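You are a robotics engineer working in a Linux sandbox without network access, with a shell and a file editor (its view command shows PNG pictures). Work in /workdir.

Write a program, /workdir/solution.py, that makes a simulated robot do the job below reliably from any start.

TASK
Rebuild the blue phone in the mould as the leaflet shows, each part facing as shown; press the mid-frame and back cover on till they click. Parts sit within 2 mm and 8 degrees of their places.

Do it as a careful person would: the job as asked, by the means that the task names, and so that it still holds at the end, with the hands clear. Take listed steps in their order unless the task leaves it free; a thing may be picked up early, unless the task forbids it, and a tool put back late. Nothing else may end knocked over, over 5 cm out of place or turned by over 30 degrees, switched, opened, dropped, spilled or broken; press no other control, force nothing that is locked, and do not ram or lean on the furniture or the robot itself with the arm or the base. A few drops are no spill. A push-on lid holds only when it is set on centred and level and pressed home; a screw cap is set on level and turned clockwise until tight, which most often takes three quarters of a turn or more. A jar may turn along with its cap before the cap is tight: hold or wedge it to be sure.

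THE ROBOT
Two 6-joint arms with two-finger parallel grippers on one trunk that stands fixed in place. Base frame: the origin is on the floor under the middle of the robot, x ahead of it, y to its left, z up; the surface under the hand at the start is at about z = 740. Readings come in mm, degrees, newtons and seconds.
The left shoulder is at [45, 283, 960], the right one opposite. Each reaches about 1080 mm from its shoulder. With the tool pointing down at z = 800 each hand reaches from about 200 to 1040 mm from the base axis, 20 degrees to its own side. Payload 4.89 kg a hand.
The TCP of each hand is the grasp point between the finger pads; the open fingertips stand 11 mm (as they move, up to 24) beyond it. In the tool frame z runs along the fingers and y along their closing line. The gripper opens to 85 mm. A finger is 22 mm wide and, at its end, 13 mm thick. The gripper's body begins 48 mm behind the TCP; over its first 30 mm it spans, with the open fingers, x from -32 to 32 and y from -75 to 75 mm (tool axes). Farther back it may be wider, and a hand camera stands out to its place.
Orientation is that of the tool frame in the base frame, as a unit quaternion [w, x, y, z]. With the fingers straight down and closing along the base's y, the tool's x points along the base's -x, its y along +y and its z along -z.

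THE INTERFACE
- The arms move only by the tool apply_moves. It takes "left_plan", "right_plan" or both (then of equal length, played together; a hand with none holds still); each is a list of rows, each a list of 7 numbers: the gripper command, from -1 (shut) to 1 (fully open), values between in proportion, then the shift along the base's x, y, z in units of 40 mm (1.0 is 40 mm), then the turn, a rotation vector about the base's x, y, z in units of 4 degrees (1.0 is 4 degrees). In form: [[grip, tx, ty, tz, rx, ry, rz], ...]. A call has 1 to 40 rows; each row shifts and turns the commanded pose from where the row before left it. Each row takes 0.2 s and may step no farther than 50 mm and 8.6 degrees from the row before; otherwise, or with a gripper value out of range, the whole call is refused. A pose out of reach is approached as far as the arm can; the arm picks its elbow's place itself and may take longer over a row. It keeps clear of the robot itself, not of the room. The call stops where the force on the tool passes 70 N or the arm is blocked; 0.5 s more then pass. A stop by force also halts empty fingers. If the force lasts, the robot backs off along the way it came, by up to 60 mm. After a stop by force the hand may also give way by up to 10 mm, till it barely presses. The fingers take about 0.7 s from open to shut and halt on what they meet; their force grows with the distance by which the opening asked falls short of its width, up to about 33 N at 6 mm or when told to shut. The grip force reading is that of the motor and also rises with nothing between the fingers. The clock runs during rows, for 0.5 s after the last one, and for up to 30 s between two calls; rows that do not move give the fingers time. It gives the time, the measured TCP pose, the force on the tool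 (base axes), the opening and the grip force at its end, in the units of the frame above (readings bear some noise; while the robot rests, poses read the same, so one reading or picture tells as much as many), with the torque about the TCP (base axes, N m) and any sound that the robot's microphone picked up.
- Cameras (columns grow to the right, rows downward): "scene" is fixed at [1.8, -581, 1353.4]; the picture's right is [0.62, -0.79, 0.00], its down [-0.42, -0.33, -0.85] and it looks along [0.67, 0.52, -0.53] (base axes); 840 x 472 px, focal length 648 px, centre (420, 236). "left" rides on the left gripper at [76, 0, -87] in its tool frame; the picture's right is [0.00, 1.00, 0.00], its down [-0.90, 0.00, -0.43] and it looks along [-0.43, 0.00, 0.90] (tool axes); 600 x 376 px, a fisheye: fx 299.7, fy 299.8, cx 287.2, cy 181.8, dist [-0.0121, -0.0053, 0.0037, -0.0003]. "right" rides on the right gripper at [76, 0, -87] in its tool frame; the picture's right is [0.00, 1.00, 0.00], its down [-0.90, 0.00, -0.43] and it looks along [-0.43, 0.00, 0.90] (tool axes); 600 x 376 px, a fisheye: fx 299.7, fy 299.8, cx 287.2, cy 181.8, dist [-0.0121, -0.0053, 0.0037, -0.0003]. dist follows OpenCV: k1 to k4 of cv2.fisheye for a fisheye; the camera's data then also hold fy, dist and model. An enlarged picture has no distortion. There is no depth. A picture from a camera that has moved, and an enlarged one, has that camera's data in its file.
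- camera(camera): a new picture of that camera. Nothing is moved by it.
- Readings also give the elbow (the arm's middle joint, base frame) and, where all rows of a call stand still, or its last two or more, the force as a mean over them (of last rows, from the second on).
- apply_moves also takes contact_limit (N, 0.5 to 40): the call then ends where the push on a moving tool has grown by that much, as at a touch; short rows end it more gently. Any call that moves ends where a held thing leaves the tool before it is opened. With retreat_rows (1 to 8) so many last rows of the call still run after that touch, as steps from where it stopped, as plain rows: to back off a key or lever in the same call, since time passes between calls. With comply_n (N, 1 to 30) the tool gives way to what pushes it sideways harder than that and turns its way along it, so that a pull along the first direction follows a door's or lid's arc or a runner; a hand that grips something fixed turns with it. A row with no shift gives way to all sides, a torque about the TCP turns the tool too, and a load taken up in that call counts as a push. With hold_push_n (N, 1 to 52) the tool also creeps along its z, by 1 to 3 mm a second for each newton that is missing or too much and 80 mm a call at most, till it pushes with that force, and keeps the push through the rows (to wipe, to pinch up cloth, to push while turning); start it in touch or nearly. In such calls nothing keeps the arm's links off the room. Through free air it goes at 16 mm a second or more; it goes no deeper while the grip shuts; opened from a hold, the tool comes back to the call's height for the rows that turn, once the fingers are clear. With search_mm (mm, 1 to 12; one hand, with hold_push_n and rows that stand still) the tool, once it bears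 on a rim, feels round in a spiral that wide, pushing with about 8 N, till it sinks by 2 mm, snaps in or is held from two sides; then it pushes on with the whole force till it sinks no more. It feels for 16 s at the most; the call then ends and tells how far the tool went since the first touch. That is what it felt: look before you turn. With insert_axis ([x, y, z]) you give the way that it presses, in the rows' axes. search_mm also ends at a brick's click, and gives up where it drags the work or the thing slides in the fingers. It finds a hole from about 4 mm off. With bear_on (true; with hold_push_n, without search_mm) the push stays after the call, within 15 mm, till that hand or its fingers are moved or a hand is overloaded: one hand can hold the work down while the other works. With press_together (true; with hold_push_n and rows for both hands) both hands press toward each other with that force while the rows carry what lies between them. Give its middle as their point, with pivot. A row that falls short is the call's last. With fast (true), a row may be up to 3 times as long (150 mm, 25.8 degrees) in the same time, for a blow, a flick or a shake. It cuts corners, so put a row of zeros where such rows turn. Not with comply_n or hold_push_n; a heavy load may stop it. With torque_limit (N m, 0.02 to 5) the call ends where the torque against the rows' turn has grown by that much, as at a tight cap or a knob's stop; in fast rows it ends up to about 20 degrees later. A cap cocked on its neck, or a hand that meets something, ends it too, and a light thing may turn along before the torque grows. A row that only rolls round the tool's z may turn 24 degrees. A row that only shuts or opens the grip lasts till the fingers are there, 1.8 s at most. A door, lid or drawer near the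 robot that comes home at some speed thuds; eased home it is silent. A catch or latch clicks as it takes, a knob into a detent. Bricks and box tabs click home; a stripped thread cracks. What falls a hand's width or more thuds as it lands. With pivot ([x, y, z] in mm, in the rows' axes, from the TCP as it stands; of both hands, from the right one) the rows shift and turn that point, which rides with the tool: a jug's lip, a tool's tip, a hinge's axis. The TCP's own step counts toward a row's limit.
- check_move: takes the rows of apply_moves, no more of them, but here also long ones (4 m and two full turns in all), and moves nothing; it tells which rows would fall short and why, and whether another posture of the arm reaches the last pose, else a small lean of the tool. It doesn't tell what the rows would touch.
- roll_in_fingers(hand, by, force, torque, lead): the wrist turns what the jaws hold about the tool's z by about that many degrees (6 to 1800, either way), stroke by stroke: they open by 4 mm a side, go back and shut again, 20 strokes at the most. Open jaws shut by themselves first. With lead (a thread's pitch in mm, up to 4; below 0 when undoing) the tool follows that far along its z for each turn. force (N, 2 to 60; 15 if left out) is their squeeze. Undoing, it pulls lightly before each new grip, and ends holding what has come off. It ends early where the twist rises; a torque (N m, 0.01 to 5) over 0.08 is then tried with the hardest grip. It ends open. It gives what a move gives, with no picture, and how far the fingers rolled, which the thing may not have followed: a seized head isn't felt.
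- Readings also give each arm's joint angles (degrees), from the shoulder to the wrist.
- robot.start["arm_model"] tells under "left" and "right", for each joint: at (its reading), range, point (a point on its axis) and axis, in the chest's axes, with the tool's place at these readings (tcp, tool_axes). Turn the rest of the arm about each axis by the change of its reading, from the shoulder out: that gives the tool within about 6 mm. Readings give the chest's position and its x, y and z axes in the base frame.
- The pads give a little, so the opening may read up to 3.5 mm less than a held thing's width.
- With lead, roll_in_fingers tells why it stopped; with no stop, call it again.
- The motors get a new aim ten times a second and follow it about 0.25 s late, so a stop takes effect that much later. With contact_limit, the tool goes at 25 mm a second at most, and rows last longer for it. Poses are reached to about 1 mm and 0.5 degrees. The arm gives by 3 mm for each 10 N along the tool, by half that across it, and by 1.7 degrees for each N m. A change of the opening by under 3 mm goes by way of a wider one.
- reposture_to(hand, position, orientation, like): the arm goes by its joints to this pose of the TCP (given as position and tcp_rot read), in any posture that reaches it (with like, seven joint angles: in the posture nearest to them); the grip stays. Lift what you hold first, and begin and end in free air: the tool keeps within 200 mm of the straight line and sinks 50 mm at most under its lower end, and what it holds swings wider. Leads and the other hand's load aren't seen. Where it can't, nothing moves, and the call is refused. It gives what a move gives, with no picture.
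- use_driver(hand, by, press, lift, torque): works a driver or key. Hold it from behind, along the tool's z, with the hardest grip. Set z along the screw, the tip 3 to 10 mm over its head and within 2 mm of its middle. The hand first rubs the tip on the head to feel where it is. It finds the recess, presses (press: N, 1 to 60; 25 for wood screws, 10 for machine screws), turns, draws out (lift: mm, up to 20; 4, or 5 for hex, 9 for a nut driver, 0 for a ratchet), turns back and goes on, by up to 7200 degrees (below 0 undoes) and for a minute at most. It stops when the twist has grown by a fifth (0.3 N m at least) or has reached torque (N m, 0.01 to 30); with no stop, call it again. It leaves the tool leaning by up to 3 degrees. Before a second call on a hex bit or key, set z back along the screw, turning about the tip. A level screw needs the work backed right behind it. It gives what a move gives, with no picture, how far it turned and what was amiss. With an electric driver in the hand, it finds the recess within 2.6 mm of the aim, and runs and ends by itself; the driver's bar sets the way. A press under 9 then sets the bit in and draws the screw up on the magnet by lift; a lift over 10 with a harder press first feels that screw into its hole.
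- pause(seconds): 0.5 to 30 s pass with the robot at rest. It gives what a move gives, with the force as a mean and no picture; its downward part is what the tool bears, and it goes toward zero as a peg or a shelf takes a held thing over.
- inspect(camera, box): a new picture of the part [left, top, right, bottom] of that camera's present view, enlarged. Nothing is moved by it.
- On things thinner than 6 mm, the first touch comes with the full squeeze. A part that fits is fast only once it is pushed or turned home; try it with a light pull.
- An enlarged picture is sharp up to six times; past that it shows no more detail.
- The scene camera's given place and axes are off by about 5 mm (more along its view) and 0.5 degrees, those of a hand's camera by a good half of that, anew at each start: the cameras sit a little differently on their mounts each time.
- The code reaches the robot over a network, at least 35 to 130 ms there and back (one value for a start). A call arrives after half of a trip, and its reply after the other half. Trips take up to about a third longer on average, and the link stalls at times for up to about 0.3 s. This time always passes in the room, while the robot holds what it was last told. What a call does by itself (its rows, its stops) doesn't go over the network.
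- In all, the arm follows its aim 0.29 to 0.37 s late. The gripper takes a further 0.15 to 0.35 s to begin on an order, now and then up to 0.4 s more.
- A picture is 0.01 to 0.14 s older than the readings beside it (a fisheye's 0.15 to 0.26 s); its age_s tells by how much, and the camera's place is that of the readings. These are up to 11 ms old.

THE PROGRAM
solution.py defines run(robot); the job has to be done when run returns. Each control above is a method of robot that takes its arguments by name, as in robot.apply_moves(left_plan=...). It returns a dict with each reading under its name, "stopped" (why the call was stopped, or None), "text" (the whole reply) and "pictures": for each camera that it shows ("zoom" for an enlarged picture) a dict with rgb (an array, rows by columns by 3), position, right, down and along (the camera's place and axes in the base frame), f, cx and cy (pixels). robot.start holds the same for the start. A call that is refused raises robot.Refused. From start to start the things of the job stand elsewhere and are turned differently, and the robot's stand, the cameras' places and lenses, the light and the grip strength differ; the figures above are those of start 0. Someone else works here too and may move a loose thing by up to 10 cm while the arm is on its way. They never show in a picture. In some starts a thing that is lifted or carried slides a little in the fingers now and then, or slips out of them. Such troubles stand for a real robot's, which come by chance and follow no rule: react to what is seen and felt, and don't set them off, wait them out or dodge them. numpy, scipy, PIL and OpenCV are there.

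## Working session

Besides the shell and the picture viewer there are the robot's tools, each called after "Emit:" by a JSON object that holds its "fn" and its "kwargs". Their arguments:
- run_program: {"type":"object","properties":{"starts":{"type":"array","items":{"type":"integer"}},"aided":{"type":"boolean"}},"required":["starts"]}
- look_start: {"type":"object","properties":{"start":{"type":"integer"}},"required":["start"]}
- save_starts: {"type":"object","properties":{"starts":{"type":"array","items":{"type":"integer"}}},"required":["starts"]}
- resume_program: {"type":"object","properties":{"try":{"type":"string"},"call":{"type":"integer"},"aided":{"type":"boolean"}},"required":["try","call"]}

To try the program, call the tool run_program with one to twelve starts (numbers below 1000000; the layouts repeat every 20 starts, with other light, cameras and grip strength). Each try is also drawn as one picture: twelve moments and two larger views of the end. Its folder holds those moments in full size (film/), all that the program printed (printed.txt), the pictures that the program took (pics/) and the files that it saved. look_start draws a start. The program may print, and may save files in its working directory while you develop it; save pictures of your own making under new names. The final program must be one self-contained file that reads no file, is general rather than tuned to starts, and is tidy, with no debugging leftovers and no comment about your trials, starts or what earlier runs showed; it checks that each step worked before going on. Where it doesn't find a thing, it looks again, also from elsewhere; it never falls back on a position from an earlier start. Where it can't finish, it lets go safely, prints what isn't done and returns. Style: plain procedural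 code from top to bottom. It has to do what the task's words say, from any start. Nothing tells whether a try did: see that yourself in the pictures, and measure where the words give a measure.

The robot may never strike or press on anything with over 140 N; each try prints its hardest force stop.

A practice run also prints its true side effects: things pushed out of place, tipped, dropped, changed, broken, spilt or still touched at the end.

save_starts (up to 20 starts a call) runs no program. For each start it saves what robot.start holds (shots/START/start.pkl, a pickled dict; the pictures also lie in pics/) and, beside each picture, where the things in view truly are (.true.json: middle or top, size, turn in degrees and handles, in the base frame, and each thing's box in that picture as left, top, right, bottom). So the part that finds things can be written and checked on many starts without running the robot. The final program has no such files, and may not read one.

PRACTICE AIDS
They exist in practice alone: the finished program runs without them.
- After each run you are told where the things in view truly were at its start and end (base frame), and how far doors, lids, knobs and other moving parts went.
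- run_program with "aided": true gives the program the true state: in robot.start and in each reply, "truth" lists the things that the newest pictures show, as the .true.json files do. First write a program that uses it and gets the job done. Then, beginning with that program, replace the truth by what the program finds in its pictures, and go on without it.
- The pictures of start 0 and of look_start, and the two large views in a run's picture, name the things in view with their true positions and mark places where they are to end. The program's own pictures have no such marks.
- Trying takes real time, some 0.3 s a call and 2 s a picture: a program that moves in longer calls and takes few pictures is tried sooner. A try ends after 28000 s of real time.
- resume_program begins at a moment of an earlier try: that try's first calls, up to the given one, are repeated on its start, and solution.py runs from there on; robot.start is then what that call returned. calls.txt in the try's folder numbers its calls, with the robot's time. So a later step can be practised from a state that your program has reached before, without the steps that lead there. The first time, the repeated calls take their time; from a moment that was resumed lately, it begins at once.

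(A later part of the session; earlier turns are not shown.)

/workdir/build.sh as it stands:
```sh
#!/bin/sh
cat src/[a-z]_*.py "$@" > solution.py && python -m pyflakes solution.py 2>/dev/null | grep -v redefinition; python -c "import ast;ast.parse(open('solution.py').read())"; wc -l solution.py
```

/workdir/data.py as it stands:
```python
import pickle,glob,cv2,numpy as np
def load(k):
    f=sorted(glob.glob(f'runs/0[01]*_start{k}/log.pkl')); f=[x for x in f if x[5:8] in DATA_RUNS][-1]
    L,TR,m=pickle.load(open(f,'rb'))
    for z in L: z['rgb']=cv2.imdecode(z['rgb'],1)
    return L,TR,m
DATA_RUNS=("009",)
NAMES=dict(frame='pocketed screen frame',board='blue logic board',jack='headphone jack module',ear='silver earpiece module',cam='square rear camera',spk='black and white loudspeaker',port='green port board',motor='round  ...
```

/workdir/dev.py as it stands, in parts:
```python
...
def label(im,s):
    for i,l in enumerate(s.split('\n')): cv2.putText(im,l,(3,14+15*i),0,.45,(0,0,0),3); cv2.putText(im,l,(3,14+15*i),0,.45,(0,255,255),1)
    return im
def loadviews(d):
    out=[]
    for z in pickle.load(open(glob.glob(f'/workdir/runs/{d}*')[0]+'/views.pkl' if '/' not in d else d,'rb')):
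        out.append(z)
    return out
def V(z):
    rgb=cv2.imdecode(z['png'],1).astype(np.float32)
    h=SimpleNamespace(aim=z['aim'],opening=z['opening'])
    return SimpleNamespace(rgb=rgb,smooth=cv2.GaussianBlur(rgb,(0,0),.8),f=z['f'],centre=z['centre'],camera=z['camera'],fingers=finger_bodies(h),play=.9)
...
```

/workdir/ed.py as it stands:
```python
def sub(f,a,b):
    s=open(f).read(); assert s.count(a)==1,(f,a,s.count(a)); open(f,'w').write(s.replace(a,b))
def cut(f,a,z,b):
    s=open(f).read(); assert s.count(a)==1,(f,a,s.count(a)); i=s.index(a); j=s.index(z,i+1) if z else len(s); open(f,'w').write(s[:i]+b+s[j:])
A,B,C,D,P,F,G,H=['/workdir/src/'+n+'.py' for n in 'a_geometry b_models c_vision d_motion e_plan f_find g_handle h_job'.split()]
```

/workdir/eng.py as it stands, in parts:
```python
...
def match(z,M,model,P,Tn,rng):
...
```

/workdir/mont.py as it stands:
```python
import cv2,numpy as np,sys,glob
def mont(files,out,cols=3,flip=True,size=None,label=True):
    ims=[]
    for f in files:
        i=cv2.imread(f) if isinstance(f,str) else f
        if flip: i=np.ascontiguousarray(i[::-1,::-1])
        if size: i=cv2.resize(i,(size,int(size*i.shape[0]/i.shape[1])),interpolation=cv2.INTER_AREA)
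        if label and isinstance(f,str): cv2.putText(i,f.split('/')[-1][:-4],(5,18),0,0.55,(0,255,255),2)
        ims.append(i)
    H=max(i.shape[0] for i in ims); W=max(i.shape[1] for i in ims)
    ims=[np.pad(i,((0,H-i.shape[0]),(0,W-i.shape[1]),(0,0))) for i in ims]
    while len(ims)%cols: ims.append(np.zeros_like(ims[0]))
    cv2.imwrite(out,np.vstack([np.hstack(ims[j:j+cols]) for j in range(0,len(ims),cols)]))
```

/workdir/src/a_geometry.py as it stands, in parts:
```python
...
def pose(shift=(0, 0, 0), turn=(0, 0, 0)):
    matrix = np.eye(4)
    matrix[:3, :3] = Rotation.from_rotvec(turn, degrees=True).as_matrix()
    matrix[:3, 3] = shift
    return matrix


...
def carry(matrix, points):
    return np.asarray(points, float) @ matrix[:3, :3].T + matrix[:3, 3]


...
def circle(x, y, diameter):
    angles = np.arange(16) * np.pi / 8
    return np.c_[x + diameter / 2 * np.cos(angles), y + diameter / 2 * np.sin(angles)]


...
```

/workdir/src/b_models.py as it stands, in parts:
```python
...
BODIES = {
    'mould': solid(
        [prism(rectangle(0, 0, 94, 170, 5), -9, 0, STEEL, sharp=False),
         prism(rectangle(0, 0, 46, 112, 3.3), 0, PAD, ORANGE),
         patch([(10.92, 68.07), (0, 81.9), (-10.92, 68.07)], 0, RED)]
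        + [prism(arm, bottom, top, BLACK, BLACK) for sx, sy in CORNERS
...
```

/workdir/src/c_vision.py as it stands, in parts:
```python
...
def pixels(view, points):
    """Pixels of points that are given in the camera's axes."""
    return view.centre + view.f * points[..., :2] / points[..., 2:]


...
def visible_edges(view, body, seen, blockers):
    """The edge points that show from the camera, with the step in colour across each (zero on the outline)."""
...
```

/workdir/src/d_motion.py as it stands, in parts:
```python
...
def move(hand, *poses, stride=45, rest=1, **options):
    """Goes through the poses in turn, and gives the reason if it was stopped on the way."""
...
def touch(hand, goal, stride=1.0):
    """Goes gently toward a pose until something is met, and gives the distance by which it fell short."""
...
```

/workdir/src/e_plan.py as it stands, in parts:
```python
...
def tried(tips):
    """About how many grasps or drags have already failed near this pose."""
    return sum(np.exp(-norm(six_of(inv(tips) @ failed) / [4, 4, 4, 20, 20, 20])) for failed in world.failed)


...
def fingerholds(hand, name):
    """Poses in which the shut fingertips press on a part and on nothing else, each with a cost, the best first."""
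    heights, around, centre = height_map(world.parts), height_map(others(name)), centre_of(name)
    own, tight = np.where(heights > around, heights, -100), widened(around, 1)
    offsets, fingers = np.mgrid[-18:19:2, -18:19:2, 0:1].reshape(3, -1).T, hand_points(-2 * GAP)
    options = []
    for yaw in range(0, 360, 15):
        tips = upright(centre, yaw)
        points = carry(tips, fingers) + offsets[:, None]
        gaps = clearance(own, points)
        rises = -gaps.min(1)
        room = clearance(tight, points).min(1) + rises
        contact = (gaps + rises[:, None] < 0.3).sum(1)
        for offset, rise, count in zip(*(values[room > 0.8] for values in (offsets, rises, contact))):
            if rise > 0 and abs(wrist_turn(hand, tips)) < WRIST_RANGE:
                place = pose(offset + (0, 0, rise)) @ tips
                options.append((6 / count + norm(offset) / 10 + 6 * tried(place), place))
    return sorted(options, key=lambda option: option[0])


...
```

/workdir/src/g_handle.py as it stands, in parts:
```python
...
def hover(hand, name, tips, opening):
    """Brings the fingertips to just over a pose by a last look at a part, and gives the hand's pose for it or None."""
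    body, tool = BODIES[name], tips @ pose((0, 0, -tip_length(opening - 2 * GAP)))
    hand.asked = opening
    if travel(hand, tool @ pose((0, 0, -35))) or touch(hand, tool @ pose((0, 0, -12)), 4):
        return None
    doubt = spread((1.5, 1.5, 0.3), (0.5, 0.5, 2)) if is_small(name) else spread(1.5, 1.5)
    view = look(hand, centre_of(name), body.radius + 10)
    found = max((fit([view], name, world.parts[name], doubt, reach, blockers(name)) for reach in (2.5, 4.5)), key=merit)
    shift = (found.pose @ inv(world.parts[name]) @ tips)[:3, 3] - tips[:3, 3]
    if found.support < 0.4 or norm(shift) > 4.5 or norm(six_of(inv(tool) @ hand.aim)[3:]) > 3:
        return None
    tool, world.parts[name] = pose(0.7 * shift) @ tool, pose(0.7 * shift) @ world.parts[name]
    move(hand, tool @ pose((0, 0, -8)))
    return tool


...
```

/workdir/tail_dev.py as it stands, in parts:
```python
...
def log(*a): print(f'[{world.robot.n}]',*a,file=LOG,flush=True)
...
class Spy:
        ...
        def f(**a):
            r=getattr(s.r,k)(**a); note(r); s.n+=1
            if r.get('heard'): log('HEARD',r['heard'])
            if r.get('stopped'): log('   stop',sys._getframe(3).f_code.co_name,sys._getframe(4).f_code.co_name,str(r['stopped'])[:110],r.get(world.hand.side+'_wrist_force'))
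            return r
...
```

View /workdir/v/a.png

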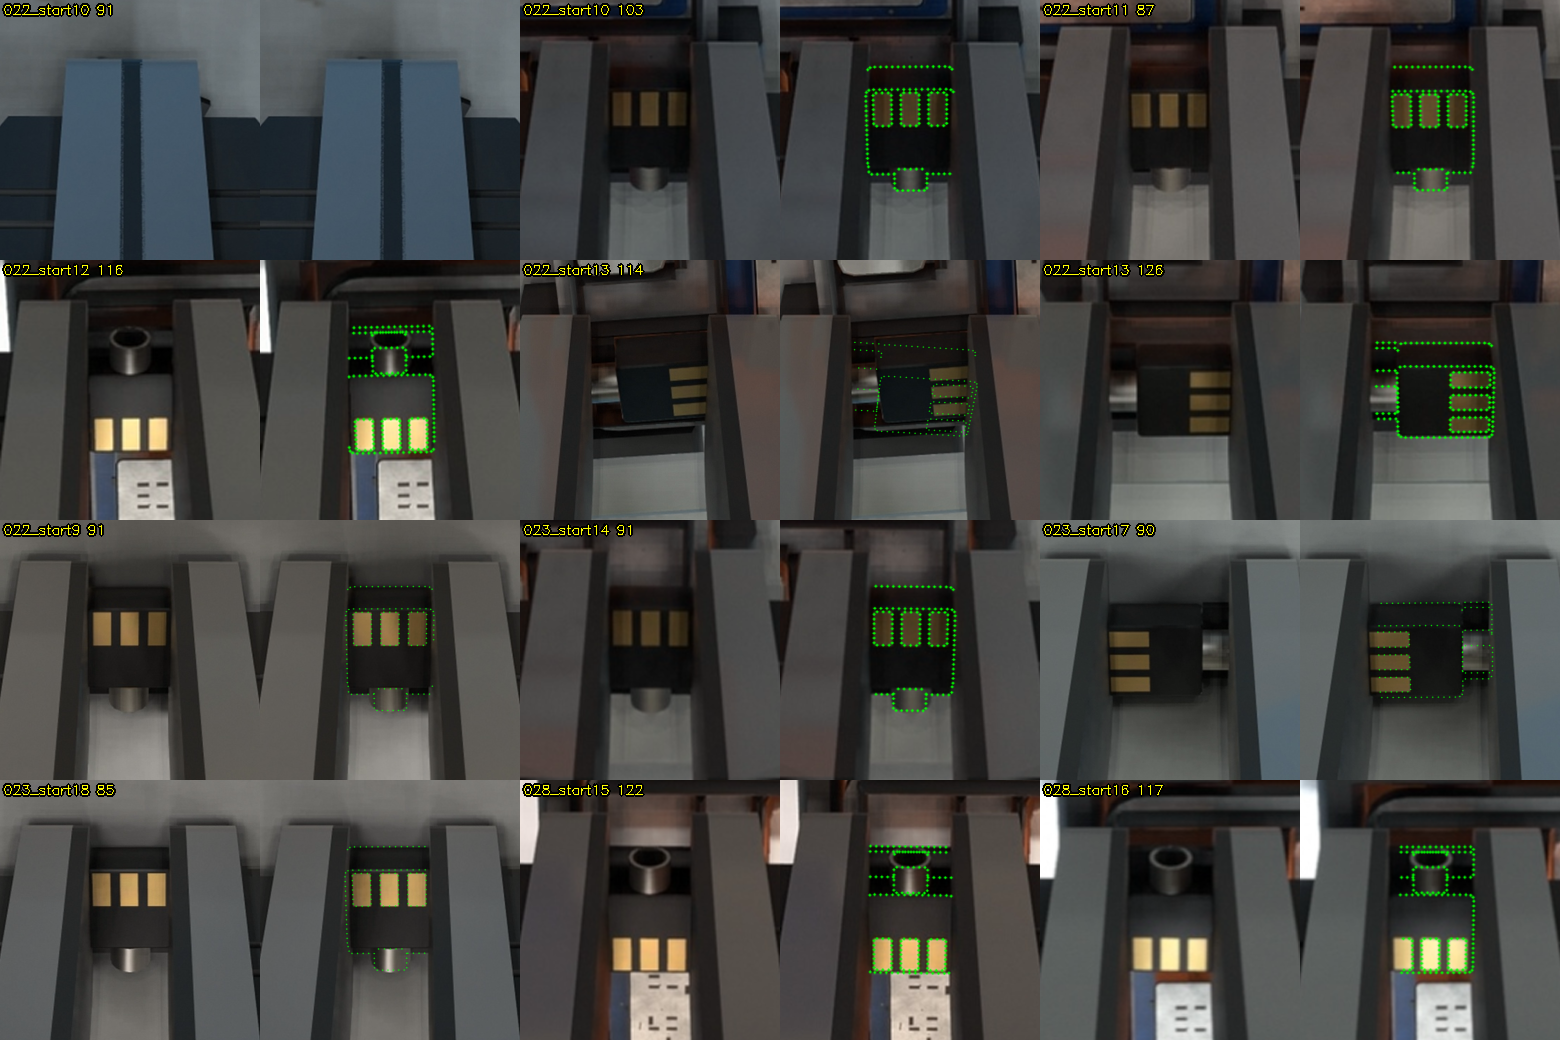

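```bash
cd /workdir; python - <<'E'
from ed import *
sub(G,"touch(hand, tool @ pose((0, 0, -12)), 4):","touch(hand, tool @ pose((0, 0, -12 if opening else -30)), 4):")
sub(G,"""    move(hand, tool @ pose((0, 0, -8)))
    return tool
""","""    return None if touch(hand, tool @ pose((0, 0, -8)), 5) else tool
""")
sub(P,"options.append((6 / count + norm(offset) / 10 + 6 * tried(place), place))","options.append((6 / count + (norm(offset) + max(0, offset @ tips[:3, 0])) / 10 + 6 * tried(place), place))")
E
awk 'length>120{print FILENAME": "FNR}' src/*.py; ./build.sh tail_dev.py
```

```text
src/e_plan.py: 238
1536 solution.py
```

Emit:
{"fn": "run_program", "kwargs": {"starts": [20,21,22,23,24,25], "aided": true}}

```text
start 20: the program ran to its end; ended at 980 s after 464 calls; force stops 0; side effects: none; picture: runs/029_start20/film.png
truly, at the start (base frame, mm): pocketed screen frame middle [700.0, 294.0, 745.0], turned 162.0 degrees; blue logic board middle [532.0, -53.0, 748.0], turned 0.0 degrees; headphone jack module middle [468.0, -280.0, 742.0], turned 58.0 degrees; silver earpiece module middle [591.0, 70.0, 742.0], turned 90.0 degrees; square rear camera middle [682.0, -152.0, 746.0], turned 133.0 degrees; black and white loudspeaker middle [445.0, -71.0, 742.0], turned 173.0 degrees; green port board middle [437.0, 14.0, 742.0], turned 116.0 degrees; round vibration motor middle [519.0, 56.0, 742.0], turned 88.0 degrees; yellow-banded battery middle [611.0, -63.0, 749.0], turned -117.0 degrees; small mid-frame middle [579.0, 273.0, 749.0], turned -157.0 degrees; blue back cover middle [698.0, 85.0, 750.0], turned -158.0 degrees; label middle [471.0, -440.0, 815.0], turned -90.0 degrees; label feeder middle [511.0, -440.0, 777.0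], turned -90.0 degrees; orange narrow plug middle [527.0, 418.0, 743.0], turned -90.0 degrees; orange wide plug middle [527.0, 482.0, 744.0], turned -90.0 degrees; orange test lead middle [421.0, 450.0, 742.0]
truly, at the end (base frame, mm): pocketed screen frame middle [590.0, 0.0, 759.0], turned -90.0 degrees; blue logic board middle [618.0, 0.0, 761.0], turned -90.0 degrees; headphone jack module middle [640.0, 20.0, 761.0], turned -92.0 degrees; silver earpiece module middle [641.0, 0.0, 761.0], turned -90.0 degrees; square rear camera middle [640.0, -19.0, 762.0], turned -90.0 degrees; black and white loudspeaker middle [543.0, 17.0, 761.0], turned -90.0 degrees; green port board middle [542.0, -3.0, 761.0], turned -90.0 degrees; round vibration motor middle [540.0, -20.0, 761.0], turned 15.0 degrees; yellow-banded battery middle [578.0, 0.0, 761.0], turned -90.0 degrees; small mid-frame middle [590.0, 0.0, 762.0], turned -90.0 degrees; blue back cover middle [590.0, 0.0, 763.0], turned -90.0 degrees; label middle [471.0, -440.0, 815.0], turned -90.0 degrees; mailer left wall top middle [445.0, -600.0, 741.0], turned to 0.0 degrees (shut 90.0, open 0.0); mailer left outer wall middle [445.0, -632.0, 741.0], turned to -0.0 degrees (shut 90.0, open 0.0); mailer left inner wall middle [445.0, -568.0, 741.0], turned to 0.0 degrees (shut 90.0, open 0.0); mailer left back ear middle [529.0, -640.0, 741.0], turned to 0.0 degrees (shut 90.0, open 0.0)
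truly, parts that move: mailer left wall top turns from 90 (shut) to 0 (open) degrees: 0 at the start, 0 to 0 on the way, 0 at the end; mailer left inner wall turns from 90 (shut) to 0 (open) degrees: 0 at the start, 0 to 0 on the way, 0 at the end; mailer left outer wall turns from 90 (shut) to 0 (open) degrees: -0 at the start, -0 to -0 on the way, -0 at the end; mailer left back ear turns from 90 (shut) to 0 (open) degrees: 0 at the start, 0 to 0 on the way, 0 at the end
The phone is rebuilt.
calls 464 views 183 cpu 225

start 21: the program ran to its end; ended at 1034 s after 501 calls; force stops 0; side effects: none; picture: runs/029_start21/film.png
truly, at the start (base frame, mm): pocketed screen frame middle [403.0, 238.0, 754.0], turned -79.0 degrees; blue logic board middle [617.0, -191.0, 742.0], turned -41.0 degrees; headphone jack module middle [425.0, 173.0, 744.0], turned 15.0 degrees; silver earpiece module middle [542.0, 32.0, 742.0], turned -163.0 degrees; square rear camera middle [648.0, 78.0, 743.0], turned 15.0 degrees; black and white loudspeaker middle [408.0, -34.0, 745.0], turned 121.0 degrees; green port board middle [367.0, -82.0, 742.0], turned 154.0 degrees; round vibration motor middle [468.0, 143.0, 751.0], turned -139.0 degrees; yellow-banded battery middle [581.0, 92.0, 750.0], turned 126.0 degrees; small mid-frame middle [403.0, 407.0, 745.0], turned 135.0 degrees; blue back cover middle [542.0, 301.0, 753.0], turned 1.0 degrees; orange narrow plug middle [427.0, 518.0, 743.0], turned -90.0 degrees; leaflet middle [786.0, 100.0, 873.0], turned -90.0 degrees; label middle [371.0, -340.0, 815.0], turned -90.0 degrees; label feeder middle [411.0, -340.0, 777.0], turned -90.0 degrees; orange wide plug middle [427.0, 582.0, 744.0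], turned -90.0 degrees
truly, at the end (base frame, mm): pocketed screen frame middle [490.0, 100.0, 759.0], turned -90.0 degrees; blue logic board middle [518.0, 99.0, 761.0], turned -90.0 degrees; headphone jack module middle [539.0, 120.0, 761.0], turned -90.0 degrees; silver earpiece module middle [541.0, 100.0, 761.0], turned -91.0 degrees; square rear camera middle [540.0, 81.0, 762.0], turned -90.0 degrees; black and white loudspeaker middle [442.0, 117.0, 761.0], turned 90.0 degrees; green port board middle [443.0, 98.0, 761.0], turned -90.0 degrees; round vibration motor middle [439.0, 80.0, 761.0], turned -76.0 degrees; yellow-banded battery middle [478.0, 99.0, 761.0], turned -90.0 degrees; small mid-frame middle [490.0, 100.0, 762.0], turned -90.0 degrees; blue back cover middle [490.0, 100.0, 763.0], turned -90.0 degrees; orange wide plug middle [427.0, 582.0, 744.0], turned -90.0 degrees; mailer back wall middle [431.0, -655.0, 741.0], turned to -0.0 degrees (shut 90.0, open 0.0); white narrow plug middle [427.0, 648.0, 743.0], turned -90.0 degrees; mailer left back ear middle [429.0, -540.0, 741.0], turned to 0.0 degrees (shut 90.0, open 0.0); mailer left lid wing middle [515.0, -552.0, 741.0], turned to 0.0 degrees (shut 90.0, open 0.0)
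truly, parts that move: mailer back wall turns from 90 (shut) to 0 (open) degrees: -0 at the start, -0 to -0 on the way, -0 at the end; mailer left back ear turns from 90 (shut) to 0 (open) degrees: 0 at the start, 0 to 0 on the way, 0 at the end; mailer left lid wing turns from 90 (shut) to 0 (open) degrees: 0 at the start, 0 to 0 on the way, 0 at the end; mailer lid turns from 90 (shut) to 0 (open) degrees: -0 at the start, -0 to -0 on the way, -0 at the end
The phone is rebuilt.
calls 501 views 193 cpu 231

start 22: the program ran to its end; ended at 862 s after 388 calls; force stops 0; side effects: none; picture: runs/029_start22/film.png
truly, at the start (base frame, mm): pocketed screen frame middle [473.0, 130.0, 751.0], turned -53.0 degrees; blue logic board middle [630.0, 1.0, 751.0], turned -21.0 degrees; headphone jack module middle [674.0, 154.0, 745.0], turned 63.0 degrees; silver earpiece module middle [752.0, -70.0, 742.0], turned 159.0 degrees; square rear camera middle [741.0, -177.0, 743.0], turned -38.0 degrees; black and white loudspeaker middle [729.0, -115.0, 742.0], turned 142.0 degrees; green port board middle [734.0, 86.0, 742.0], turned -10.0 degrees; round vibration motor middle [647.0, -181.0, 745.0], turned -40.0 degrees; yellow-banded battery middle [603.0, 294.0, 745.0], turned 148.0 degrees; small mid-frame middle [464.0, 327.0, 745.0], turned -93.0 degrees; blue back cover middle [737.0, 227.0, 750.0], turned 178.0 degrees; orange narrow plug middle [527.0, 468.0, 743.0], turned -90.0 degrees; orange wide plug middle [527.0, 532.0, 744.0], turned -90.0 degrees; white narrow plug middle [527.0, 598.0, 743.0], turned -90.0 degrees; orange test lead middle [421.0, 500.0, 742.0]; label middle [471.0, -390.0, 815.0], turned -90.0 degrees
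truly, at the end (base frame, mm): pocketed screen frame middle [590.0, 50.0, 759.0], turned -90.0 degrees; blue logic board middle [618.0, 51.0, 761.0], turned -90.0 degrees; headphone jack module middle [639.0, 71.0, 761.0], turned -90.0 degrees; silver earpiece module middle [642.0, 50.0, 761.0], turned -90.0 degrees; square rear camera middle [640.0, 32.0, 762.0], turned -88.0 degrees; black and white loudspeaker middle [543.0, 67.0, 761.0], turned -90.0 degrees; green port board middle [542.0, 48.0, 761.0], turned -90.0 degrees; round vibration motor middle [540.0, 31.0, 761.0], turned -14.0 degrees; yellow-banded battery middle [578.0, 51.0, 761.0], turned -90.0 degrees; small mid-frame middle [590.0, 50.0, 762.0], turned -90.0 degrees; blue back cover middle [590.0, 50.0, 763.0], turned -90.0 degrees; mailer left outer wall middle [445.0, -582.0, 741.0], turned to -0.0 degrees (shut 90.0, open 0.0); mailer left wall top middle [445.0, -550.0, 741.0], turned to 0.0 degrees (shut 90.0, open 0.0); label middle [471.0, -390.0, 815.0], turned -90.0 degrees; mailer left back ear middle [529.0, -590.0, 741.0], turned to 0.0 degrees (shut 90.0, open 0.0); mailer left inner wall middle [445.0, -518.0, 741.0], turned to 0.0 degrees (shut 90.0, open 0.0)
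truly, parts that move: mailer left outer wall turns from 90 (shut) to 0 (open) degrees: -0 at the start, -0 to -0 on the way, -0 at the end; mailer left wall top turns from 90 (shut) to 0 (open) degrees: 0 at the start, 0 to 0 on the way, 0 at the end; mailer left back ear turns from 90 (shut) to 0 (open) degrees: 0 at the start, 0 to 0 on the way, 0 at the end; mailer left inner wall turns from 90 (shut) to 0 (open) degrees: 0 at the start, 0 to 0 on the way, 0 at the end
The phone is rebuilt.
calls 388 views 147 cpu 200

start 23: the program ran to its end; ended at 1212 s after 558 calls; force stops 0; side effects: none; picture: runs/029_start23/film.png
truly, at the start (base frame, mm): pocketed screen frame middle [488.0, 279.0, 749.0], turned 57.0 degrees; blue logic board middle [408.0, 33.0, 742.0], turned 14.0 degrees; headphone jack module middle [393.0, -186.0, 742.0], turned 12.0 degrees; silver earpiece module middle [652.0, -306.0, 742.0], turned 88.0 degrees; square rear camera middle [723.0, -42.0, 743.0], turned -129.0 degrees; black and white loudspeaker middle [722.0, 2.0, 742.0], turned -27.0 degrees; green port board middle [705.0, -208.0, 742.0], turned 99.0 degrees; round vibration motor middle [418.0, -157.0, 742.0], turned 83.0 degrees; yellow-banded battery middle [676.0, 241.0, 745.0], turned -131.0 degrees; small mid-frame middle [658.0, -2.0, 743.0], turned 0.0 degrees; blue back cover middle [566.0, 102.0, 754.0], turned 19.0 degrees; orange narrow plug middle [477.0, 418.0, 743.0], turned -90.0 degrees; orange wide plug middle [477.0, 482.0, 744.0], turned -90.0 degrees; leaflet middle [846.0, 23.0, 873.0], turned -91.0 degrees; orange test lead middle [371.0, 450.0, 742.0]; white narrow plug middle [477.0, 548.0, 743.0], turned -90.0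 degrees
truly, at the end (base frame, mm): pocketed screen frame middle [540.0, 0.0, 759.0], turned -90.0 degrees; blue logic board middle [568.0, 0.0, 761.0], turned -90.0 degrees; headphone jack module middle [590.0, 20.0, 761.0], turned -90.0 degrees; silver earpiece module middle [591.0, 0.0, 761.0], turned -90.0 degrees; square rear camera middle [590.0, -19.0, 762.0], turned -90.0 degrees; black and white loudspeaker middle [493.0, 17.0, 761.0], turned 89.0 degrees; green port board middle [492.0, -2.0, 761.0], turned -90.0 degrees; round vibration motor middle [489.0, -20.0, 761.0], turned 106.0 degrees; yellow-banded battery middle [528.0, 0.0, 761.0], turned -90.0 degrees; small mid-frame middle [540.0, 0.0, 762.0], turned -90.0 degrees; blue back cover middle [540.0, 0.0, 763.0], turned -90.0 degrees; label middle [421.0, -440.0, 815.0], turned -90.0 degrees; mailer left back ear middle [479.0, -640.0, 741.0], turned to 0.0 degrees (shut 90.0, open 0.0); mailer left wall top middle [395.0, -600.0, 741.0], turned to 0.0 degrees (shut 90.0, open 0.0); mailer left inner wall middle [395.0, -568.0, 741.0], turned to 0.0 degrees (shut 90.0, open 0.0); mailer left outer wall middle [395.0, -632.0, 741.0], turned to -0.0 degrees (shut 90.0, open 0.0)
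truly, parts that move: mailer left back ear turns from 90 (shut) to 0 (open) degrees: 0 at the start, 0 to 0 on the way, 0 at the end; mailer left wall top turns from 90 (shut) to 0 (open) degrees: 0 at the start, 0 to 0 on the way, 0 at the end; mailer left inner wall turns from 90 (shut) to 0 (open) degrees: 0 at the start, 0 to 0 on the way, 0 at the end; mailer left outer wall turns from 90 (shut) to 0 (open) degrees: -0 at the start, -0 to -0 on the way, -0 at the end
The phone is rebuilt.
calls 558 views 211 cpu 296

start 24: the program ran to its end; ended at 939 s after 411 calls; force stops 0; side effects: none; picture: runs/029_start24/film.png
truly, at the start (base frame, mm): pocketed screen frame middle [399.0, -92.0, 743.0], turned -14.0 degrees; blue logic board middle [423.0, -275.0, 742.0], turned 153.0 degrees; headphone jack module middle [618.0, -223.0, 745.0], turned 114.0 degrees; silver earpiece module middle [405.0, -210.0, 742.0], turned -153.0 degrees; square rear camera middle [517.0, -164.0, 746.0], turned -65.0 degrees; black and white loudspeaker middle [710.0, -177.0, 742.0], turned 117.0 degrees; green port board middle [417.0, 33.0, 742.0], turned -141.0 degrees; round vibration motor middle [556.0, -197.0, 745.0], turned -1.0 degrees; yellow-banded battery middle [652.0, 173.0, 753.0], turned -109.0 degrees; small mid-frame middle [494.0, 225.0, 753.0], turned 101.0 degrees; blue back cover middle [635.0, -88.0, 750.0], turned 68.0 degrees; label middle [421.0, -440.0, 815.0], turned -90.0 degrees; label feeder middle [461.0, -440.0, 777.0], turned -90.0 degrees; orange narrow plug middle [477.0, 418.0, 743.0], turned -90.0 degrees; orange wide plug middle [477.0, 482.0, 744.0], turned -90.0 degrees; leaflet middle [841.0, -13.0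, 873.0], turned -91.0 degrees
truly, at the end (base frame, mm): pocketed screen frame middle [540.0, 0.0, 759.0], turned -90.0 degrees; blue logic board middle [568.0, 0.0, 761.0], turned -90.0 degrees; headphone jack module middle [590.0, 20.0, 761.0], turned -90.0 degrees; silver earpiece module middle [592.0, 0.0, 761.0], turned -90.0 degrees; square rear camera middle [590.0, -19.0, 762.0], turned -89.0 degrees; black and white loudspeaker middle [493.0, 17.0, 761.0], turned 90.0 degrees; green port board middle [493.0, -2.0, 761.0], turned -90.0 degrees; round vibration motor middle [490.0, -19.0, 761.0], turned 22.0 degrees; yellow-banded battery middle [528.0, 0.0, 761.0], turned -90.0 degrees; small mid-frame middle [540.0, 0.0, 762.0], turned -90.0 degrees; blue back cover middle [540.0, 0.0, 763.0], turned -90.0 degrees; label middle [421.0, -440.0, 815.0], turned -90.0 degrees; white narrow plug middle [477.0, 548.0, 743.0], turned -90.0 degrees; mailer left back ear middle [479.0, -640.0, 741.0], turned to 0.0 degrees (shut 90.0, open 0.0); mailer left wall top middle [395.0, -600.0, 741.0], turned to 0.0 degrees (shut 90.0, open 0.0); mailer left inner wall middle [395.0, -568.0, 741.0], turned to 0.0 degrees (shut 90.0, open 0.0)
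truly, parts that move: mailer left back ear turns from 90 (shut) to 0 (open) degrees: 0 at the start, 0 to 0 on the way, 0 at the end; mailer left wall top turns from 90 (shut) to 0 (open) degrees: 0 at the start, 0 to 0 on the way, 0 at the end; mailer left inner wall turns from 90 (shut) to 0 (open) degrees: 0 at the start, 0 to 0 on the way, 0 at the end; mailer left outer wall turns from 90 (shut) to 0 (open) degrees: -0 at the start, -0 to -0 on the way, -0 at the end
The phone is rebuilt.
calls 411 views 154 cpu 247

start 25: the program ran to its end; ended at 1086 s after 505 calls; force stops 0; side effects: none; picture: runs/029_start25/film.png
truly, at the start (base frame, mm): pocketed screen frame middle [443.0, 103.0, 749.0], turned -57.0 degrees; blue logic board middle [398.0, 3.0, 742.0], turned -8.0 degrees; headphone jack module middle [567.0, 19.0, 751.0], turned 122.0 degrees; silver earpiece module middle [689.0, -60.0, 742.0], turned -57.0 degrees; square rear camera middle [540.0, -87.0, 746.0], turned -86.0 degrees; black and white loudspeaker middle [505.0, -92.0, 745.0], turned -147.0 degrees; green port board middle [627.0, -61.0, 745.0], turned 110.0 degrees; round vibration motor middle [655.0, 7.0, 742.0], turned 76.0 degrees; yellow-banded battery middle [676.0, 326.0, 744.0], turned 75.0 degrees; small mid-frame middle [422.0, 239.0, 750.0], turned -99.0 degrees; blue back cover middle [614.0, 147.0, 752.0], turned -158.0 degrees; leaflet middle [830.0, 38.0, 873.0], turned -93.0 degrees; orange narrow plug middle [477.0, 468.0, 743.0], turned -90.0 degrees; orange wide plug middle [477.0, 532.0, 744.0], turned -90.0 degrees; label middle [421.0, -390.0, 815.0], turned -90.0 degrees; label feeder middle [461.0, -390.0, 777.0],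 turned -90.0 degrees
truly, at the end (base frame, mm): pocketed screen frame middle [540.0, 50.0, 759.0], turned -90.0 degrees; blue logic board middle [568.0, 50.0, 761.0], turned -90.0 degrees; headphone jack module middle [589.0, 70.0, 761.0], turned -90.0 degrees; silver earpiece module middle [591.0, 50.0, 761.0], turned -90.0 degrees; square rear camera middle [590.0, 31.0, 762.0], turned -90.0 degrees; black and white loudspeaker middle [493.0, 67.0, 761.0], turned -90.0 degrees; green port board middle [492.0, 47.0, 761.0], turned -90.0 degrees; yellow-banded battery middle [528.0, 49.0, 761.0], turned -90.0 degrees; small mid-frame middle [540.0, 50.0, 762.0], turned -90.0 degrees; blue back cover middle [540.0, 50.0, 763.0], turned -90.0 degrees; white narrow plug middle [477.0, 598.0, 743.0], turned -90.0 degrees; mailer left back ear middle [479.0, -590.0, 741.0], turned to 0.0 degrees (shut 90.0, open 0.0); mailer left outer wall middle [395.0, -582.0, 741.0], turned to -0.0 degrees (shut 90.0, open 0.0); label middle [421.0, -390.0, 815.0], turned -90.0 degrees; orange wide plug middle [477.0, 532.0, 744.0], turned -90.0 degrees; mailer left wall top middle [395.0, -550.0, 741.0], turned to 0.0 degrees (shut 90.0, open 0.0)
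truly, parts that move: mailer left back ear turns from 90 (shut) to 0 (open) degrees: 0 at the start, 0 to 0 on the way, 0 at the end; mailer left outer wall turns from 90 (shut) to 0 (open) degrees: -0 at the start, -0 to -0 on the way, -0 at the end; mailer left wall top turns from 90 (shut) to 0 (open) degrees: 0 at the start, 0 to 0 on the way, 0 at the end; mailer left inner wall turns from 90 (shut) to 0 (open) degrees: 0 at the start, 0 to 0 on the way, 0 at the end
The phone is rebuilt.
calls 505 views 187 cpu 261
```

```bash
cd /workdir; python summ.py 029; tail -1 runs/029_start25/log.txt | cut -c1-700
```

```text
029_start20 ~cam ~cam | batte(aside) | logic(aside) SLIP@111 unk | logic(aside) | scree c 5 | logic 5 | camer 7 ?[camera] | earpi 2 ?[camera] | jack 4 ?[camera, jack] | motor 2 ?[camera, jack] | port 3 ?[camera, jack] | speak c 3 ?[camera, jack] | batte 2 ?[camera, jack] | mid-f 3 snap | back 6 snap => The phone is rebuilt. calls 464 views 183 cpu 225

029_start21 | motor(aside) | batte(aside) | scree c 6 | logic 7 | camer 2 | earpi ind unk | earpi 4 ?[camera] | jack ind unk | jack 4 ?[camera] | motor 3 ?[camera] | port 6 ?[camera] | speak 3 ?[camera] | batte 4 ?[camera] | mid-f 9 snap | back c 4 ?[back cover] ?[back cover] | back c c 4 snap => The phone is rebuilt. calls 501 views 193 cpu 231

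029_start22 | logic(aside) | scree c 3 | logic 2 | camer c 3 | earpi 2 | jack 2 | motor 5 ?[camera, motor] ?[motor] | motor nudge DRAG@260 ?[camera] | port 3 ?[camera] | speak 2 | batte 2 ?[camera] | mid-f 3 snap | back c 4 snap => The phone is rebuilt. calls 388 views 147 cpu 200

029_start23 | back(aside) | scree SLIP@130 BRING0@130 | scree SLIP@146 BRING0@146 ~scr ~scr | scree 6 | logic c 3 | camer c 3 ?[camera] | earpi NOGRASP | earpi 3 ?[camera] | jack APPR@264 MISS@265 ~jac ~jac | jack 8 ?[camera] | motor 3 ?[camera] | port 2 ?[camera] | speak SLIP@368 BRING0@368 | speak ind MISS@384 | speak ind SLIP@399 MISS@402 | speak ind unk | speak c c 9 ?[camera] | batte 4 | mid-f ind DRAG@498 | mid-f 3 snap | back c c 5 snap => The phone is rebuilt. calls 558 views 211 cpu 296

029_start24 | back(aside) | scree DRAG@127 | scree 3 | logic SLIP@163 BRING0@163 ~log ~log | logic 3 | camer 4 | earpi 2 | jack 3 | motor 2 | port 3 | speak 3 | batte 2 | mid-f 3 snap | back SLIP@376 BRING0@376 ~bac ~bac | back c 2 snap => The phone is rebuilt. calls 411 views 154 cpu 247

029_start25 | back(aside) | jack(aside) NOGRASP DRAG@105 | jack(aside) | scree(aside) | scree NOGRASP DRAG@173 | scree 3 | logic c 4 | camer 2 ?[camera] ?[camera] | camer nudge DRAG@255 | earpi 2 | jack 7 | motor 2 | port BRING0@338 | port BRING0@359 | port c 5 ?[camera] | speak 2 ?[camera] | batte 5 ?[camera] | mid-f 5 snap | back c 4 snap => The phone is rebuilt. calls 505 views 187 cpu 261

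[505] END [('screen frame', ([540.0, 50.0, 759.0], -90.0, 0)), ('logic board', ([568.0, 50.0, 761.0], -90.0, 0)), ('camera', ([590.0, 31.0, 762.0], -90.0, 0)), ('earpiece', ([591.0, 50.0, 761.0], -90.0, 0)), ('jack', ([589.0, 70.0, 761.0], -90.0, 0)), ('motor', ([490.0, 29.0, 761.0], 74.0, 0)), ('port board', ([492.0, 47.0, 761.0], -90.0, 0)), ('speaker', ([493.0, 67.0, 761.0], -90.0, 0)), ('battery', ([528.0, 49.0, 761.0], -90.0, 0)), ('mid-frame', ([540.0, 50.0, 762.0], -90.0, 0)), ('back cover', ([540.0, 50.0, 763.0], -90.0, 0))]
```

View /workdir/runs/029_start25/film.png

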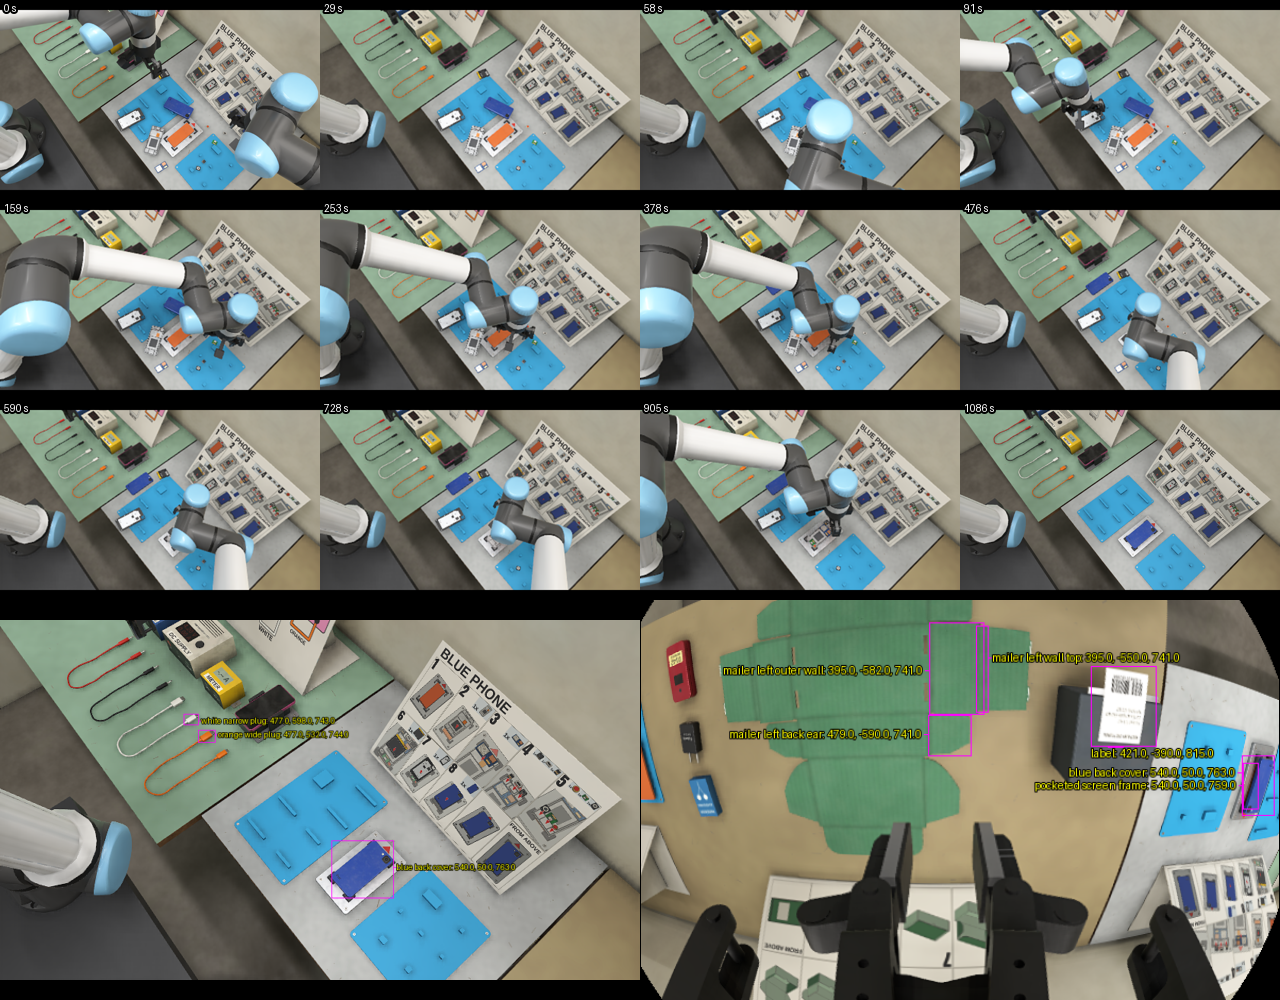

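```bash
cd /workdir; for s in 20 21 25; do grep -A1 -E "misplaced v.* (camera|jack) " runs/029_start$s/log.txt | grep -v "^--" | paste - - | awk '{$1=$1};1' | sed -E 's/\[[0-9]+\] dev misplaced//' | cut -c1-175 | head -12; echo; done; cat > t19.py <<'E'
from dev import *
name=sys.argv[1]; ims=[]
for a in sys.argv[2:]:
    d,idx=a.split(':'); L=loadviews(d)
    for i in map(int,idx.split(',')):
        z=L[i]; f=[x for x in z['fits'] if x[0]==name][-1:]
        v=V(z); seen=inv(v.camera)@f[0][1]; m=carry(seen,BODIES[name].middle); c=pixels(v,m); r=v.f*(BODIES[name].radius*1.3+3)/m[2]; k=130/r
        M=np.array([[k,0,130-k*c[0]],[0,k,130-k*c[1]]]); b=cv2.warpAffine(v.rgb[...,::-1].astype(np.uint8),M,(260,260),flags=cv2.INTER_CUBIC); a=b.copy()
        for u in pixels(v,carry(seen,visible_edges(v,BODIES[name],seen,[])[0])): cv2.circle(a,tuple(np.int32((M@[*u,1])*16)),12,(0,255,0),-1,cv2.LINE_AA,4)
        ims+=[label(b,d[5:]+' '+str(i)),a]
mont(ims,'v/a.png',6,flip=False)
E
```

```text
[236] misplaced v 92 camera s0.65 c0.71 [ 0.5 0.16 1.04 6.47 -1.24 -2.95] ([640.0, -19.0, 762.0], -90.0, 0)  camera side 0.89 h 0.24..1.80 [ 0.48 0.19 1.04 6.47 -1.24 -2.94]
[240] misplaced v 94 camera s0.71 c0.67 [ 0.36 -0.22 0.48 0.62 -0.02 0.09] ([640.0, -19.0, 762.0], -90.0, 0)  camera side 0.42 h 0.41..0.54 [ 0.34 -0.19 0.48 0.62 -0.02 0.1 ]
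[259] misplaced v 101 camera s0.62 c0.66 [ 0.48 0.23 1.06 6.6 -1.53 -3.06] ([640.0, -19.0, 762.0], -90.0, 0)  camera side 0.93 h 0.23..1.86 [ 0.48 0.25 1.06 6.6 -1.53 -3.06]
[263] misplaced v 103 camera s0.72 c0.69 [ 0.37 -0.2 0.48 0.54 -0.11 0.11] ([640.0, -19.0, 762.0], -90.0, 0)  camera side 0.44 h 0.41..0.55 [ 0.37 -0.18 0.48 0.54 -0.11 0.11]
[286] misplaced v 112 camera s0.64 c0.69 [ 0.44 0.25 1.04 6.36 -1.41 -2.85] ([640.0, -19.0, 762.0], -90.0, 0)  camera side 0.86 h 0.24..1.81 [ 0.45 0.21 1.04 6.36 -1.41 -2.85]
[286] misplaced v 112 jack s0.65 c0.78 [-0.42 0.48 0.64 6.54 4.54 3.13] ([640.0, 21.0, 761.0], -87.0, 0)  jack side 0.97 h -0.44..1.67 [-0.4 0.45 0.64 6.54 4.54 3.13]
[290] misplaced v 114 jack s0.77 c0.83 [-0.07 0.12 -0.02 0.65 0.27 2.13] ([640.0, 21.0, 761.0], -87.0, 0)  jack side 0.37 h -0.11..0.07 [-0.05 0.09 -0.02 0.65 0.27 2.13]
[294] misplaced v 116 camera s0.72 c0.69 [ 0.32 -0.14 0.5 0.55 0.02 0.07] ([640.0, -19.0, 762.0], -90.0, 0)  camera side 0.41 h 0.45..0.56 [ 0.34 -0.18 0.5 0.55 0.02 0.06]
[313] misplaced v 123 camera s0.64 c0.70 [ 0.59 0.22 1.07 6.46 -1.55 -2.95] ([640.0, -19.0, 762.0], -90.0, 0)  camera side 0.91 h 0.25..1.86 [ 0.51 0.18 1.07 6.46 -1.55 -2.98]
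[313] misplaced v 123 jack s0.65 c0.77 [-0.36 0.63 0.73 7.16 4.81 3.12] ([640.0, 20.0, 761.0], -87.0, 0)  jack side 1.11 h -0.44..1.85 [-0.44 0.61 0.73 7.17 4.81 3.09]
[317] misplaced v 125 jack s0.76 c0.83 [ 0.05 0.1 -0.02 0.31 0.08 2.25] ([640.0, 20.0, 761.0], -87.0, 0)  jack side 0.36 h -0.07..0.02 [-0.03 0.07 -0.02 0.31 0.08 2.22]
[321] misplaced v 127 camera s0.72 c0.68 [ 0.43 -0.14 0.51 0.55 -0.1 0.21] ([640.0, -19.0, 762.0], -90.0, 0)  camera side 0.43 h 0.44..0.58 [ 0.35 -0.18 0.51 0.55 -0.1 0.18]

[215] misplaced v 83 camera s0.65 c0.72 [ 0.14 0.29 0.52 1.31 0.87 -0.96] ([540.0, 81.0, 762.0], -91.0, 0)  camera side 0.45 h 0.31..0.73 [ 0.14 0.3 0.52 1.31 0.87 -0.96]
[254] misplaced v 96 camera s0.66 c0.73 [ 0.49 0.22 0.8 2.3 -2.01 -2.39] ([540.0, 81.0, 762.0], -91.0, 0)  camera side 0.86 h 0.37..1.21 [ 0.5 0.23 0.8 2.3 -2.01 -2.38]
[258] misplaced v 98 camera s0.74 c0.62 [ 0.14 0.17 0.42 0.02 0.75 -1.39] ([540.0, 81.0, 762.0], -91.0, 0)  camera side 0.46 h 0.34..0.50 [ 0.14 0.19 0.42 0.02 0.75 -1.39]
[298] misplaced v 111 camera s0.75 c0.61 [ 0.39 0.98 0.6 7.23 -1.22 -1.37] ([540.0, 81.0, 762.0], -91.0, 0)  camera side 1.21 h -0.28..1.45 [ 0.42 0.98 0.6 7.23 -1.22 -1.36]
[298] misplaced v 111 jack s0.72 c0.85 [-0.03 0.33 0.03 -0.36 0.48 -1.55] ([540.0, 120.0, 761.0], -91.0, 0)  jack side 0.51 h -0.04..0.11 [-0.01 0.33 0.03 -0.36 0.48 -1.53]
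[302] misplaced v 113 camera s0.72 c0.68 [ 0.29 0.3 0.51 1.06 -0.59 -1.62] ([540.0, 81.0, 762.0], -91.0, 0)  camera side 0.66 h 0.35..0.67 [ 0.32 0.3 0.51 1.06 -0.59 -1.61]
[323] misplaced v 121 camera s0.78 c0.60 [ 0.36 0.93 0.56 7.26 -1.19 -1.18] ([540.0, 81.0, 762.0], -91.0, 0)  camera side 1.12 h -0.32..1.41 [ 0.37 0.92 0.56 7.26 -1.19 -1.2 ]
[323] misplaced v 121 jack s0.72 c0.85 [-0. 0.34 0.07 -0.08 0.33 -1.54] ([540.0, 120.0, 761.0], -91.0, 0)  jack side 0.50 h 0.03..0.10 [ 0.01 0.34 0.07 -0.08 0.33 -1.56]
[327] misplaced v 123 camera s0.71 c0.69 [ 0.27 0.31 0.56 0.9 -0.72 -1.53] ([540.0, 81.0, 762.0], -91.0, 0)  camera side 0.62 h 0.40..0.71 [ 0.29 0.3 0.56 0.9 -0.72 -1.55]
[354] misplaced v 134 camera s0.76 c0.60 [ 0.41 0.95 0.57 7.36 -0.99 -1.64] ([540.0, 81.0, 762.0], -91.0, 0)  camera side 1.23 h -0.30..1.41 [ 0.39 0.98 0.57 7.36 -0.99 -1.63]
[354] misplaced v 134 jack s0.72 c0.85 [ 0.06 0.28 0.05 -0.41 0.1 -1.68] ([540.0, 120.0, 761.0], -91.0, 0)  jack side 0.51 h -0.00..0.10 [ 0.03 0.31 0.05 -0.41 0.1 -1.68]
[358] misplaced v 136 camera s0.69 c0.69 [ 0.33 0.33 0.59 1.91 -0.49 -1.51] ([540.0, 81.0, 762.0], -91.0, 0)  camera side 0.68 h 0.35..0.83 [ 0.31 0.36 0.59 1.91 -0.49 -1.51]

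[240] misplaced v 88 camera s0.75 c0.66 [ 1.99 -0.24 1.92 2.08 -12.71 -1.82] ([590.0, 30.0, 763.0], -91.0, 14)  camera side 2.26 h 0.32..3.43 [ 1.95 0.1 1.92 2.07 -12.71 -1.82
[244] misplaced v 90 camera s0.39 c0.29 [ 0.85 0.14 2.13 5.72 -1.36 -4.39] ([590.0, 30.0, 763.0], -91.0, 14)  camera side 1.52 h 1.41..2.83 [ 0.82 0.47 2.13 5.72 -1.36 -4.4 ]
[259] misplaced v 95 camera s0.69 c0.64 [-0.31 0.33 0.56 1.6 -0.29 0.18] ([590.0, 32.0, 762.0], -89.0, 0)  camera side 0.48 h 0.37..0.75 [-0.32 0.32 0.56 1.6 -0.29 0.19]
[278] misplaced v 102 camera s0.68 c0.62 [-0.37 0.65 0.57 1.76 -0.45 0.34] ([590.0, 32.0, 762.0], -89.0, 0)  camera side 0.50 h 0.34..0.79 [-0.31 0.34 0.57 1.76 -0.45 0.34]
[307] misplaced v 114 camera s0.68 c0.62 [-0.25 0.71 0.63 4.92 -0.58 -0.59] ([590.0, 32.0, 762.0], -89.0, 0)  camera side 0.81 h 0.06..1.19 [-0.28 0.65 0.63 4.92 -0.58 -0.6 ]
[307] misplaced v 114 jack s0.74 c0.82 [ 0.24 0.48 0.09 -0.36 2.02 0.05] ([590.0, 70.0, 761.0], -90.0, 0)  jack side 0.58 h -0.10..0.29 [ 0.21 0.42 0.09 -0.36 2.02 0.04]
[326] misplaced v 121 camera s0.69 c0.64 [-0.35 0.29 0.59 2.04 -0.38 0.07] ([590.0, 32.0, 762.0], -89.0, 0)  camera side 0.49 h 0.34..0.83 [-0.33 0.36 0.59 2.04 -0.38 0.08]
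[326] misplaced v 121 jack s0.74 c0.82 [ 0.14 0.37 0.12 -0.21 2.71 -0.02] ([590.0, 70.0, 761.0], -90.0, 0)  jack side 0.58 h -0.12..0.35 [ 0.16 0.44 0.12 -0.21 2.71 -0.01]
[392] misplaced v 143 camera s0.70 c0.60 [-0.02 0.85 0.5 5.9 -3.54 1.42] ([590.0, 32.0, 762.0], -89.0, 0)  camera side 0.95 h -0.45..1.43 [ 0.04 0.77 0.5 5.9 -3.54 1.44]
[392] misplaced v 143 jack s0.74 c0.84 [ 0.56 0.63 0.11 0.41 -2.21 -1.08] ([590.0, 70.0, 761.0], -90.0, 0)  jack side 0.96 h -0.11..0.33 [ 0.62 0.54 0.11 0.41 -2.21 -1.06]
[396] misplaced v 145 camera s0.82 c0.71 [-0.27 0.29 0.46 -0.07 -1.44 0.9 ] ([590.0, 32.0, 762.0], -89.0, 0)  camera side 0.51 h 0.30..0.61 [-0.22 0.21 0.46 -0.07 -1.44 0.92]
[415] misplaced v 152 camera s0.70 c0.58 [ 0.14 0.85 0.58 6.36 -3.16 0.49] ([590.0, 32.0, 762.0], -89.0, 0)  camera side 0.93 h -0.39..1.52 [ 0.02 0.88 0.58 6.36 -3.17 0.35]
```

```bash
cd /workdir; python - <<'E'
import glob,re,collections,numpy as np
D=collections.defaultdict(list); M=collections.defaultdict(list)
for f in glob.glob('runs/02[2389]*/log.txt'):
    L=open(f).read().split('\n')
    for a,b in zip(L,L[1:]):
        m=re.match(r'\[\d+\] +recognise v \d+ (.*?) s([\d.]+) c(-?[\d.]+) \[(.*?)\]',a); n=re.match(r'\[\d+\] find (.*?) \[(.*?)\] yaw \S+ tilt 0.0',b)
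        if m and n: D[m.group(1)].append(float(m.group(4).split()[2])-float(n.group(2).split()[2]))
        m=re.match(r'\[\d+\] +dev misplaced (.*?) side .*\[(.*?)\]',a)
        if m: M[m.group(1)].append([float(x) for x in m.group(2).split()])
np.set_printoptions(precision=2,suppress=True)
for k in sorted(D): print(k,len(D[k]),np.mean(D[k]).round(2),np.std(D[k]).round(2),' seated median',np.median(M[k],0),'iqr',np.subtract(*np.percentile(M[k],[75,25],axis=0)))
E
```

```text
back cover 9 0.19 1.79  seated median [-0.14  0.32  1.18  0.02 -0.37  0.08] iqr [0.45 0.72 0.17 0.18 0.92 0.11]
battery 8 -0.11 0.62  seated median [ 0.01 -0.13  0.17  0.11  0.02  0.12] iqr [0.23 0.28 0.14 0.14 0.55 0.29]
camera 31 0.7 1.36  seated median [ 0.09  0.21  0.53  2.31 -0.35 -0.02] iqr [0.35 0.61 0.11 4.07 1.33 1.51]
earpiece 27 -0.8 1.61  seated median [ 0.07  0.03 -0.59  0.53  0.17  0.23] iqr [0.3  0.28 0.04 1.72 0.63 1.07]
jack 28 -0.51 1.43  seated median [-0.03  0.27  0.07  0.23  1.46 -0.26] iqr [0.58 0.38 0.16 1.7  2.53 1.12]
logic board 16 0.01 1.08  seated median [ 0.01 -0.22  0.06  1.08 -0.34  0.  ] iqr [0.32 0.31 0.07 0.46 0.53 0.26]
mid-frame 5 0.89 0.92  seated median [-0.04  0.05  1.23 -0.03  0.26  0.15] iqr [0.52 0.41 0.1  0.07 0.09 0.2 ]
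motor 25 -0.26 1.58  seated median [ 0.05  0.07 -0.14  0.01  0.38  0.6 ] iqr [0.63 0.36 0.16 1.56 1.96 1.33]
port board 25 -0.02 1.15  seated median [ 0.02  0.    0.2   0.46 -0.29 -0.03] iqr [0.35 0.18 0.1  0.96 1.62 0.55]
screen frame 17 0.55 1.02  seated median [-0.04  0.19  0.56  0.02 -0.07  0.01] iqr [0.51 0.49 0.06 0.06 0.14 0.12]
speaker 30 0.1 1.37  seated median [ 0.04 -0.06 -0.18  0.3  -0.66 -0.14] iqr [0.25 0.21 0.1  1.54 2.94 0.88]
```

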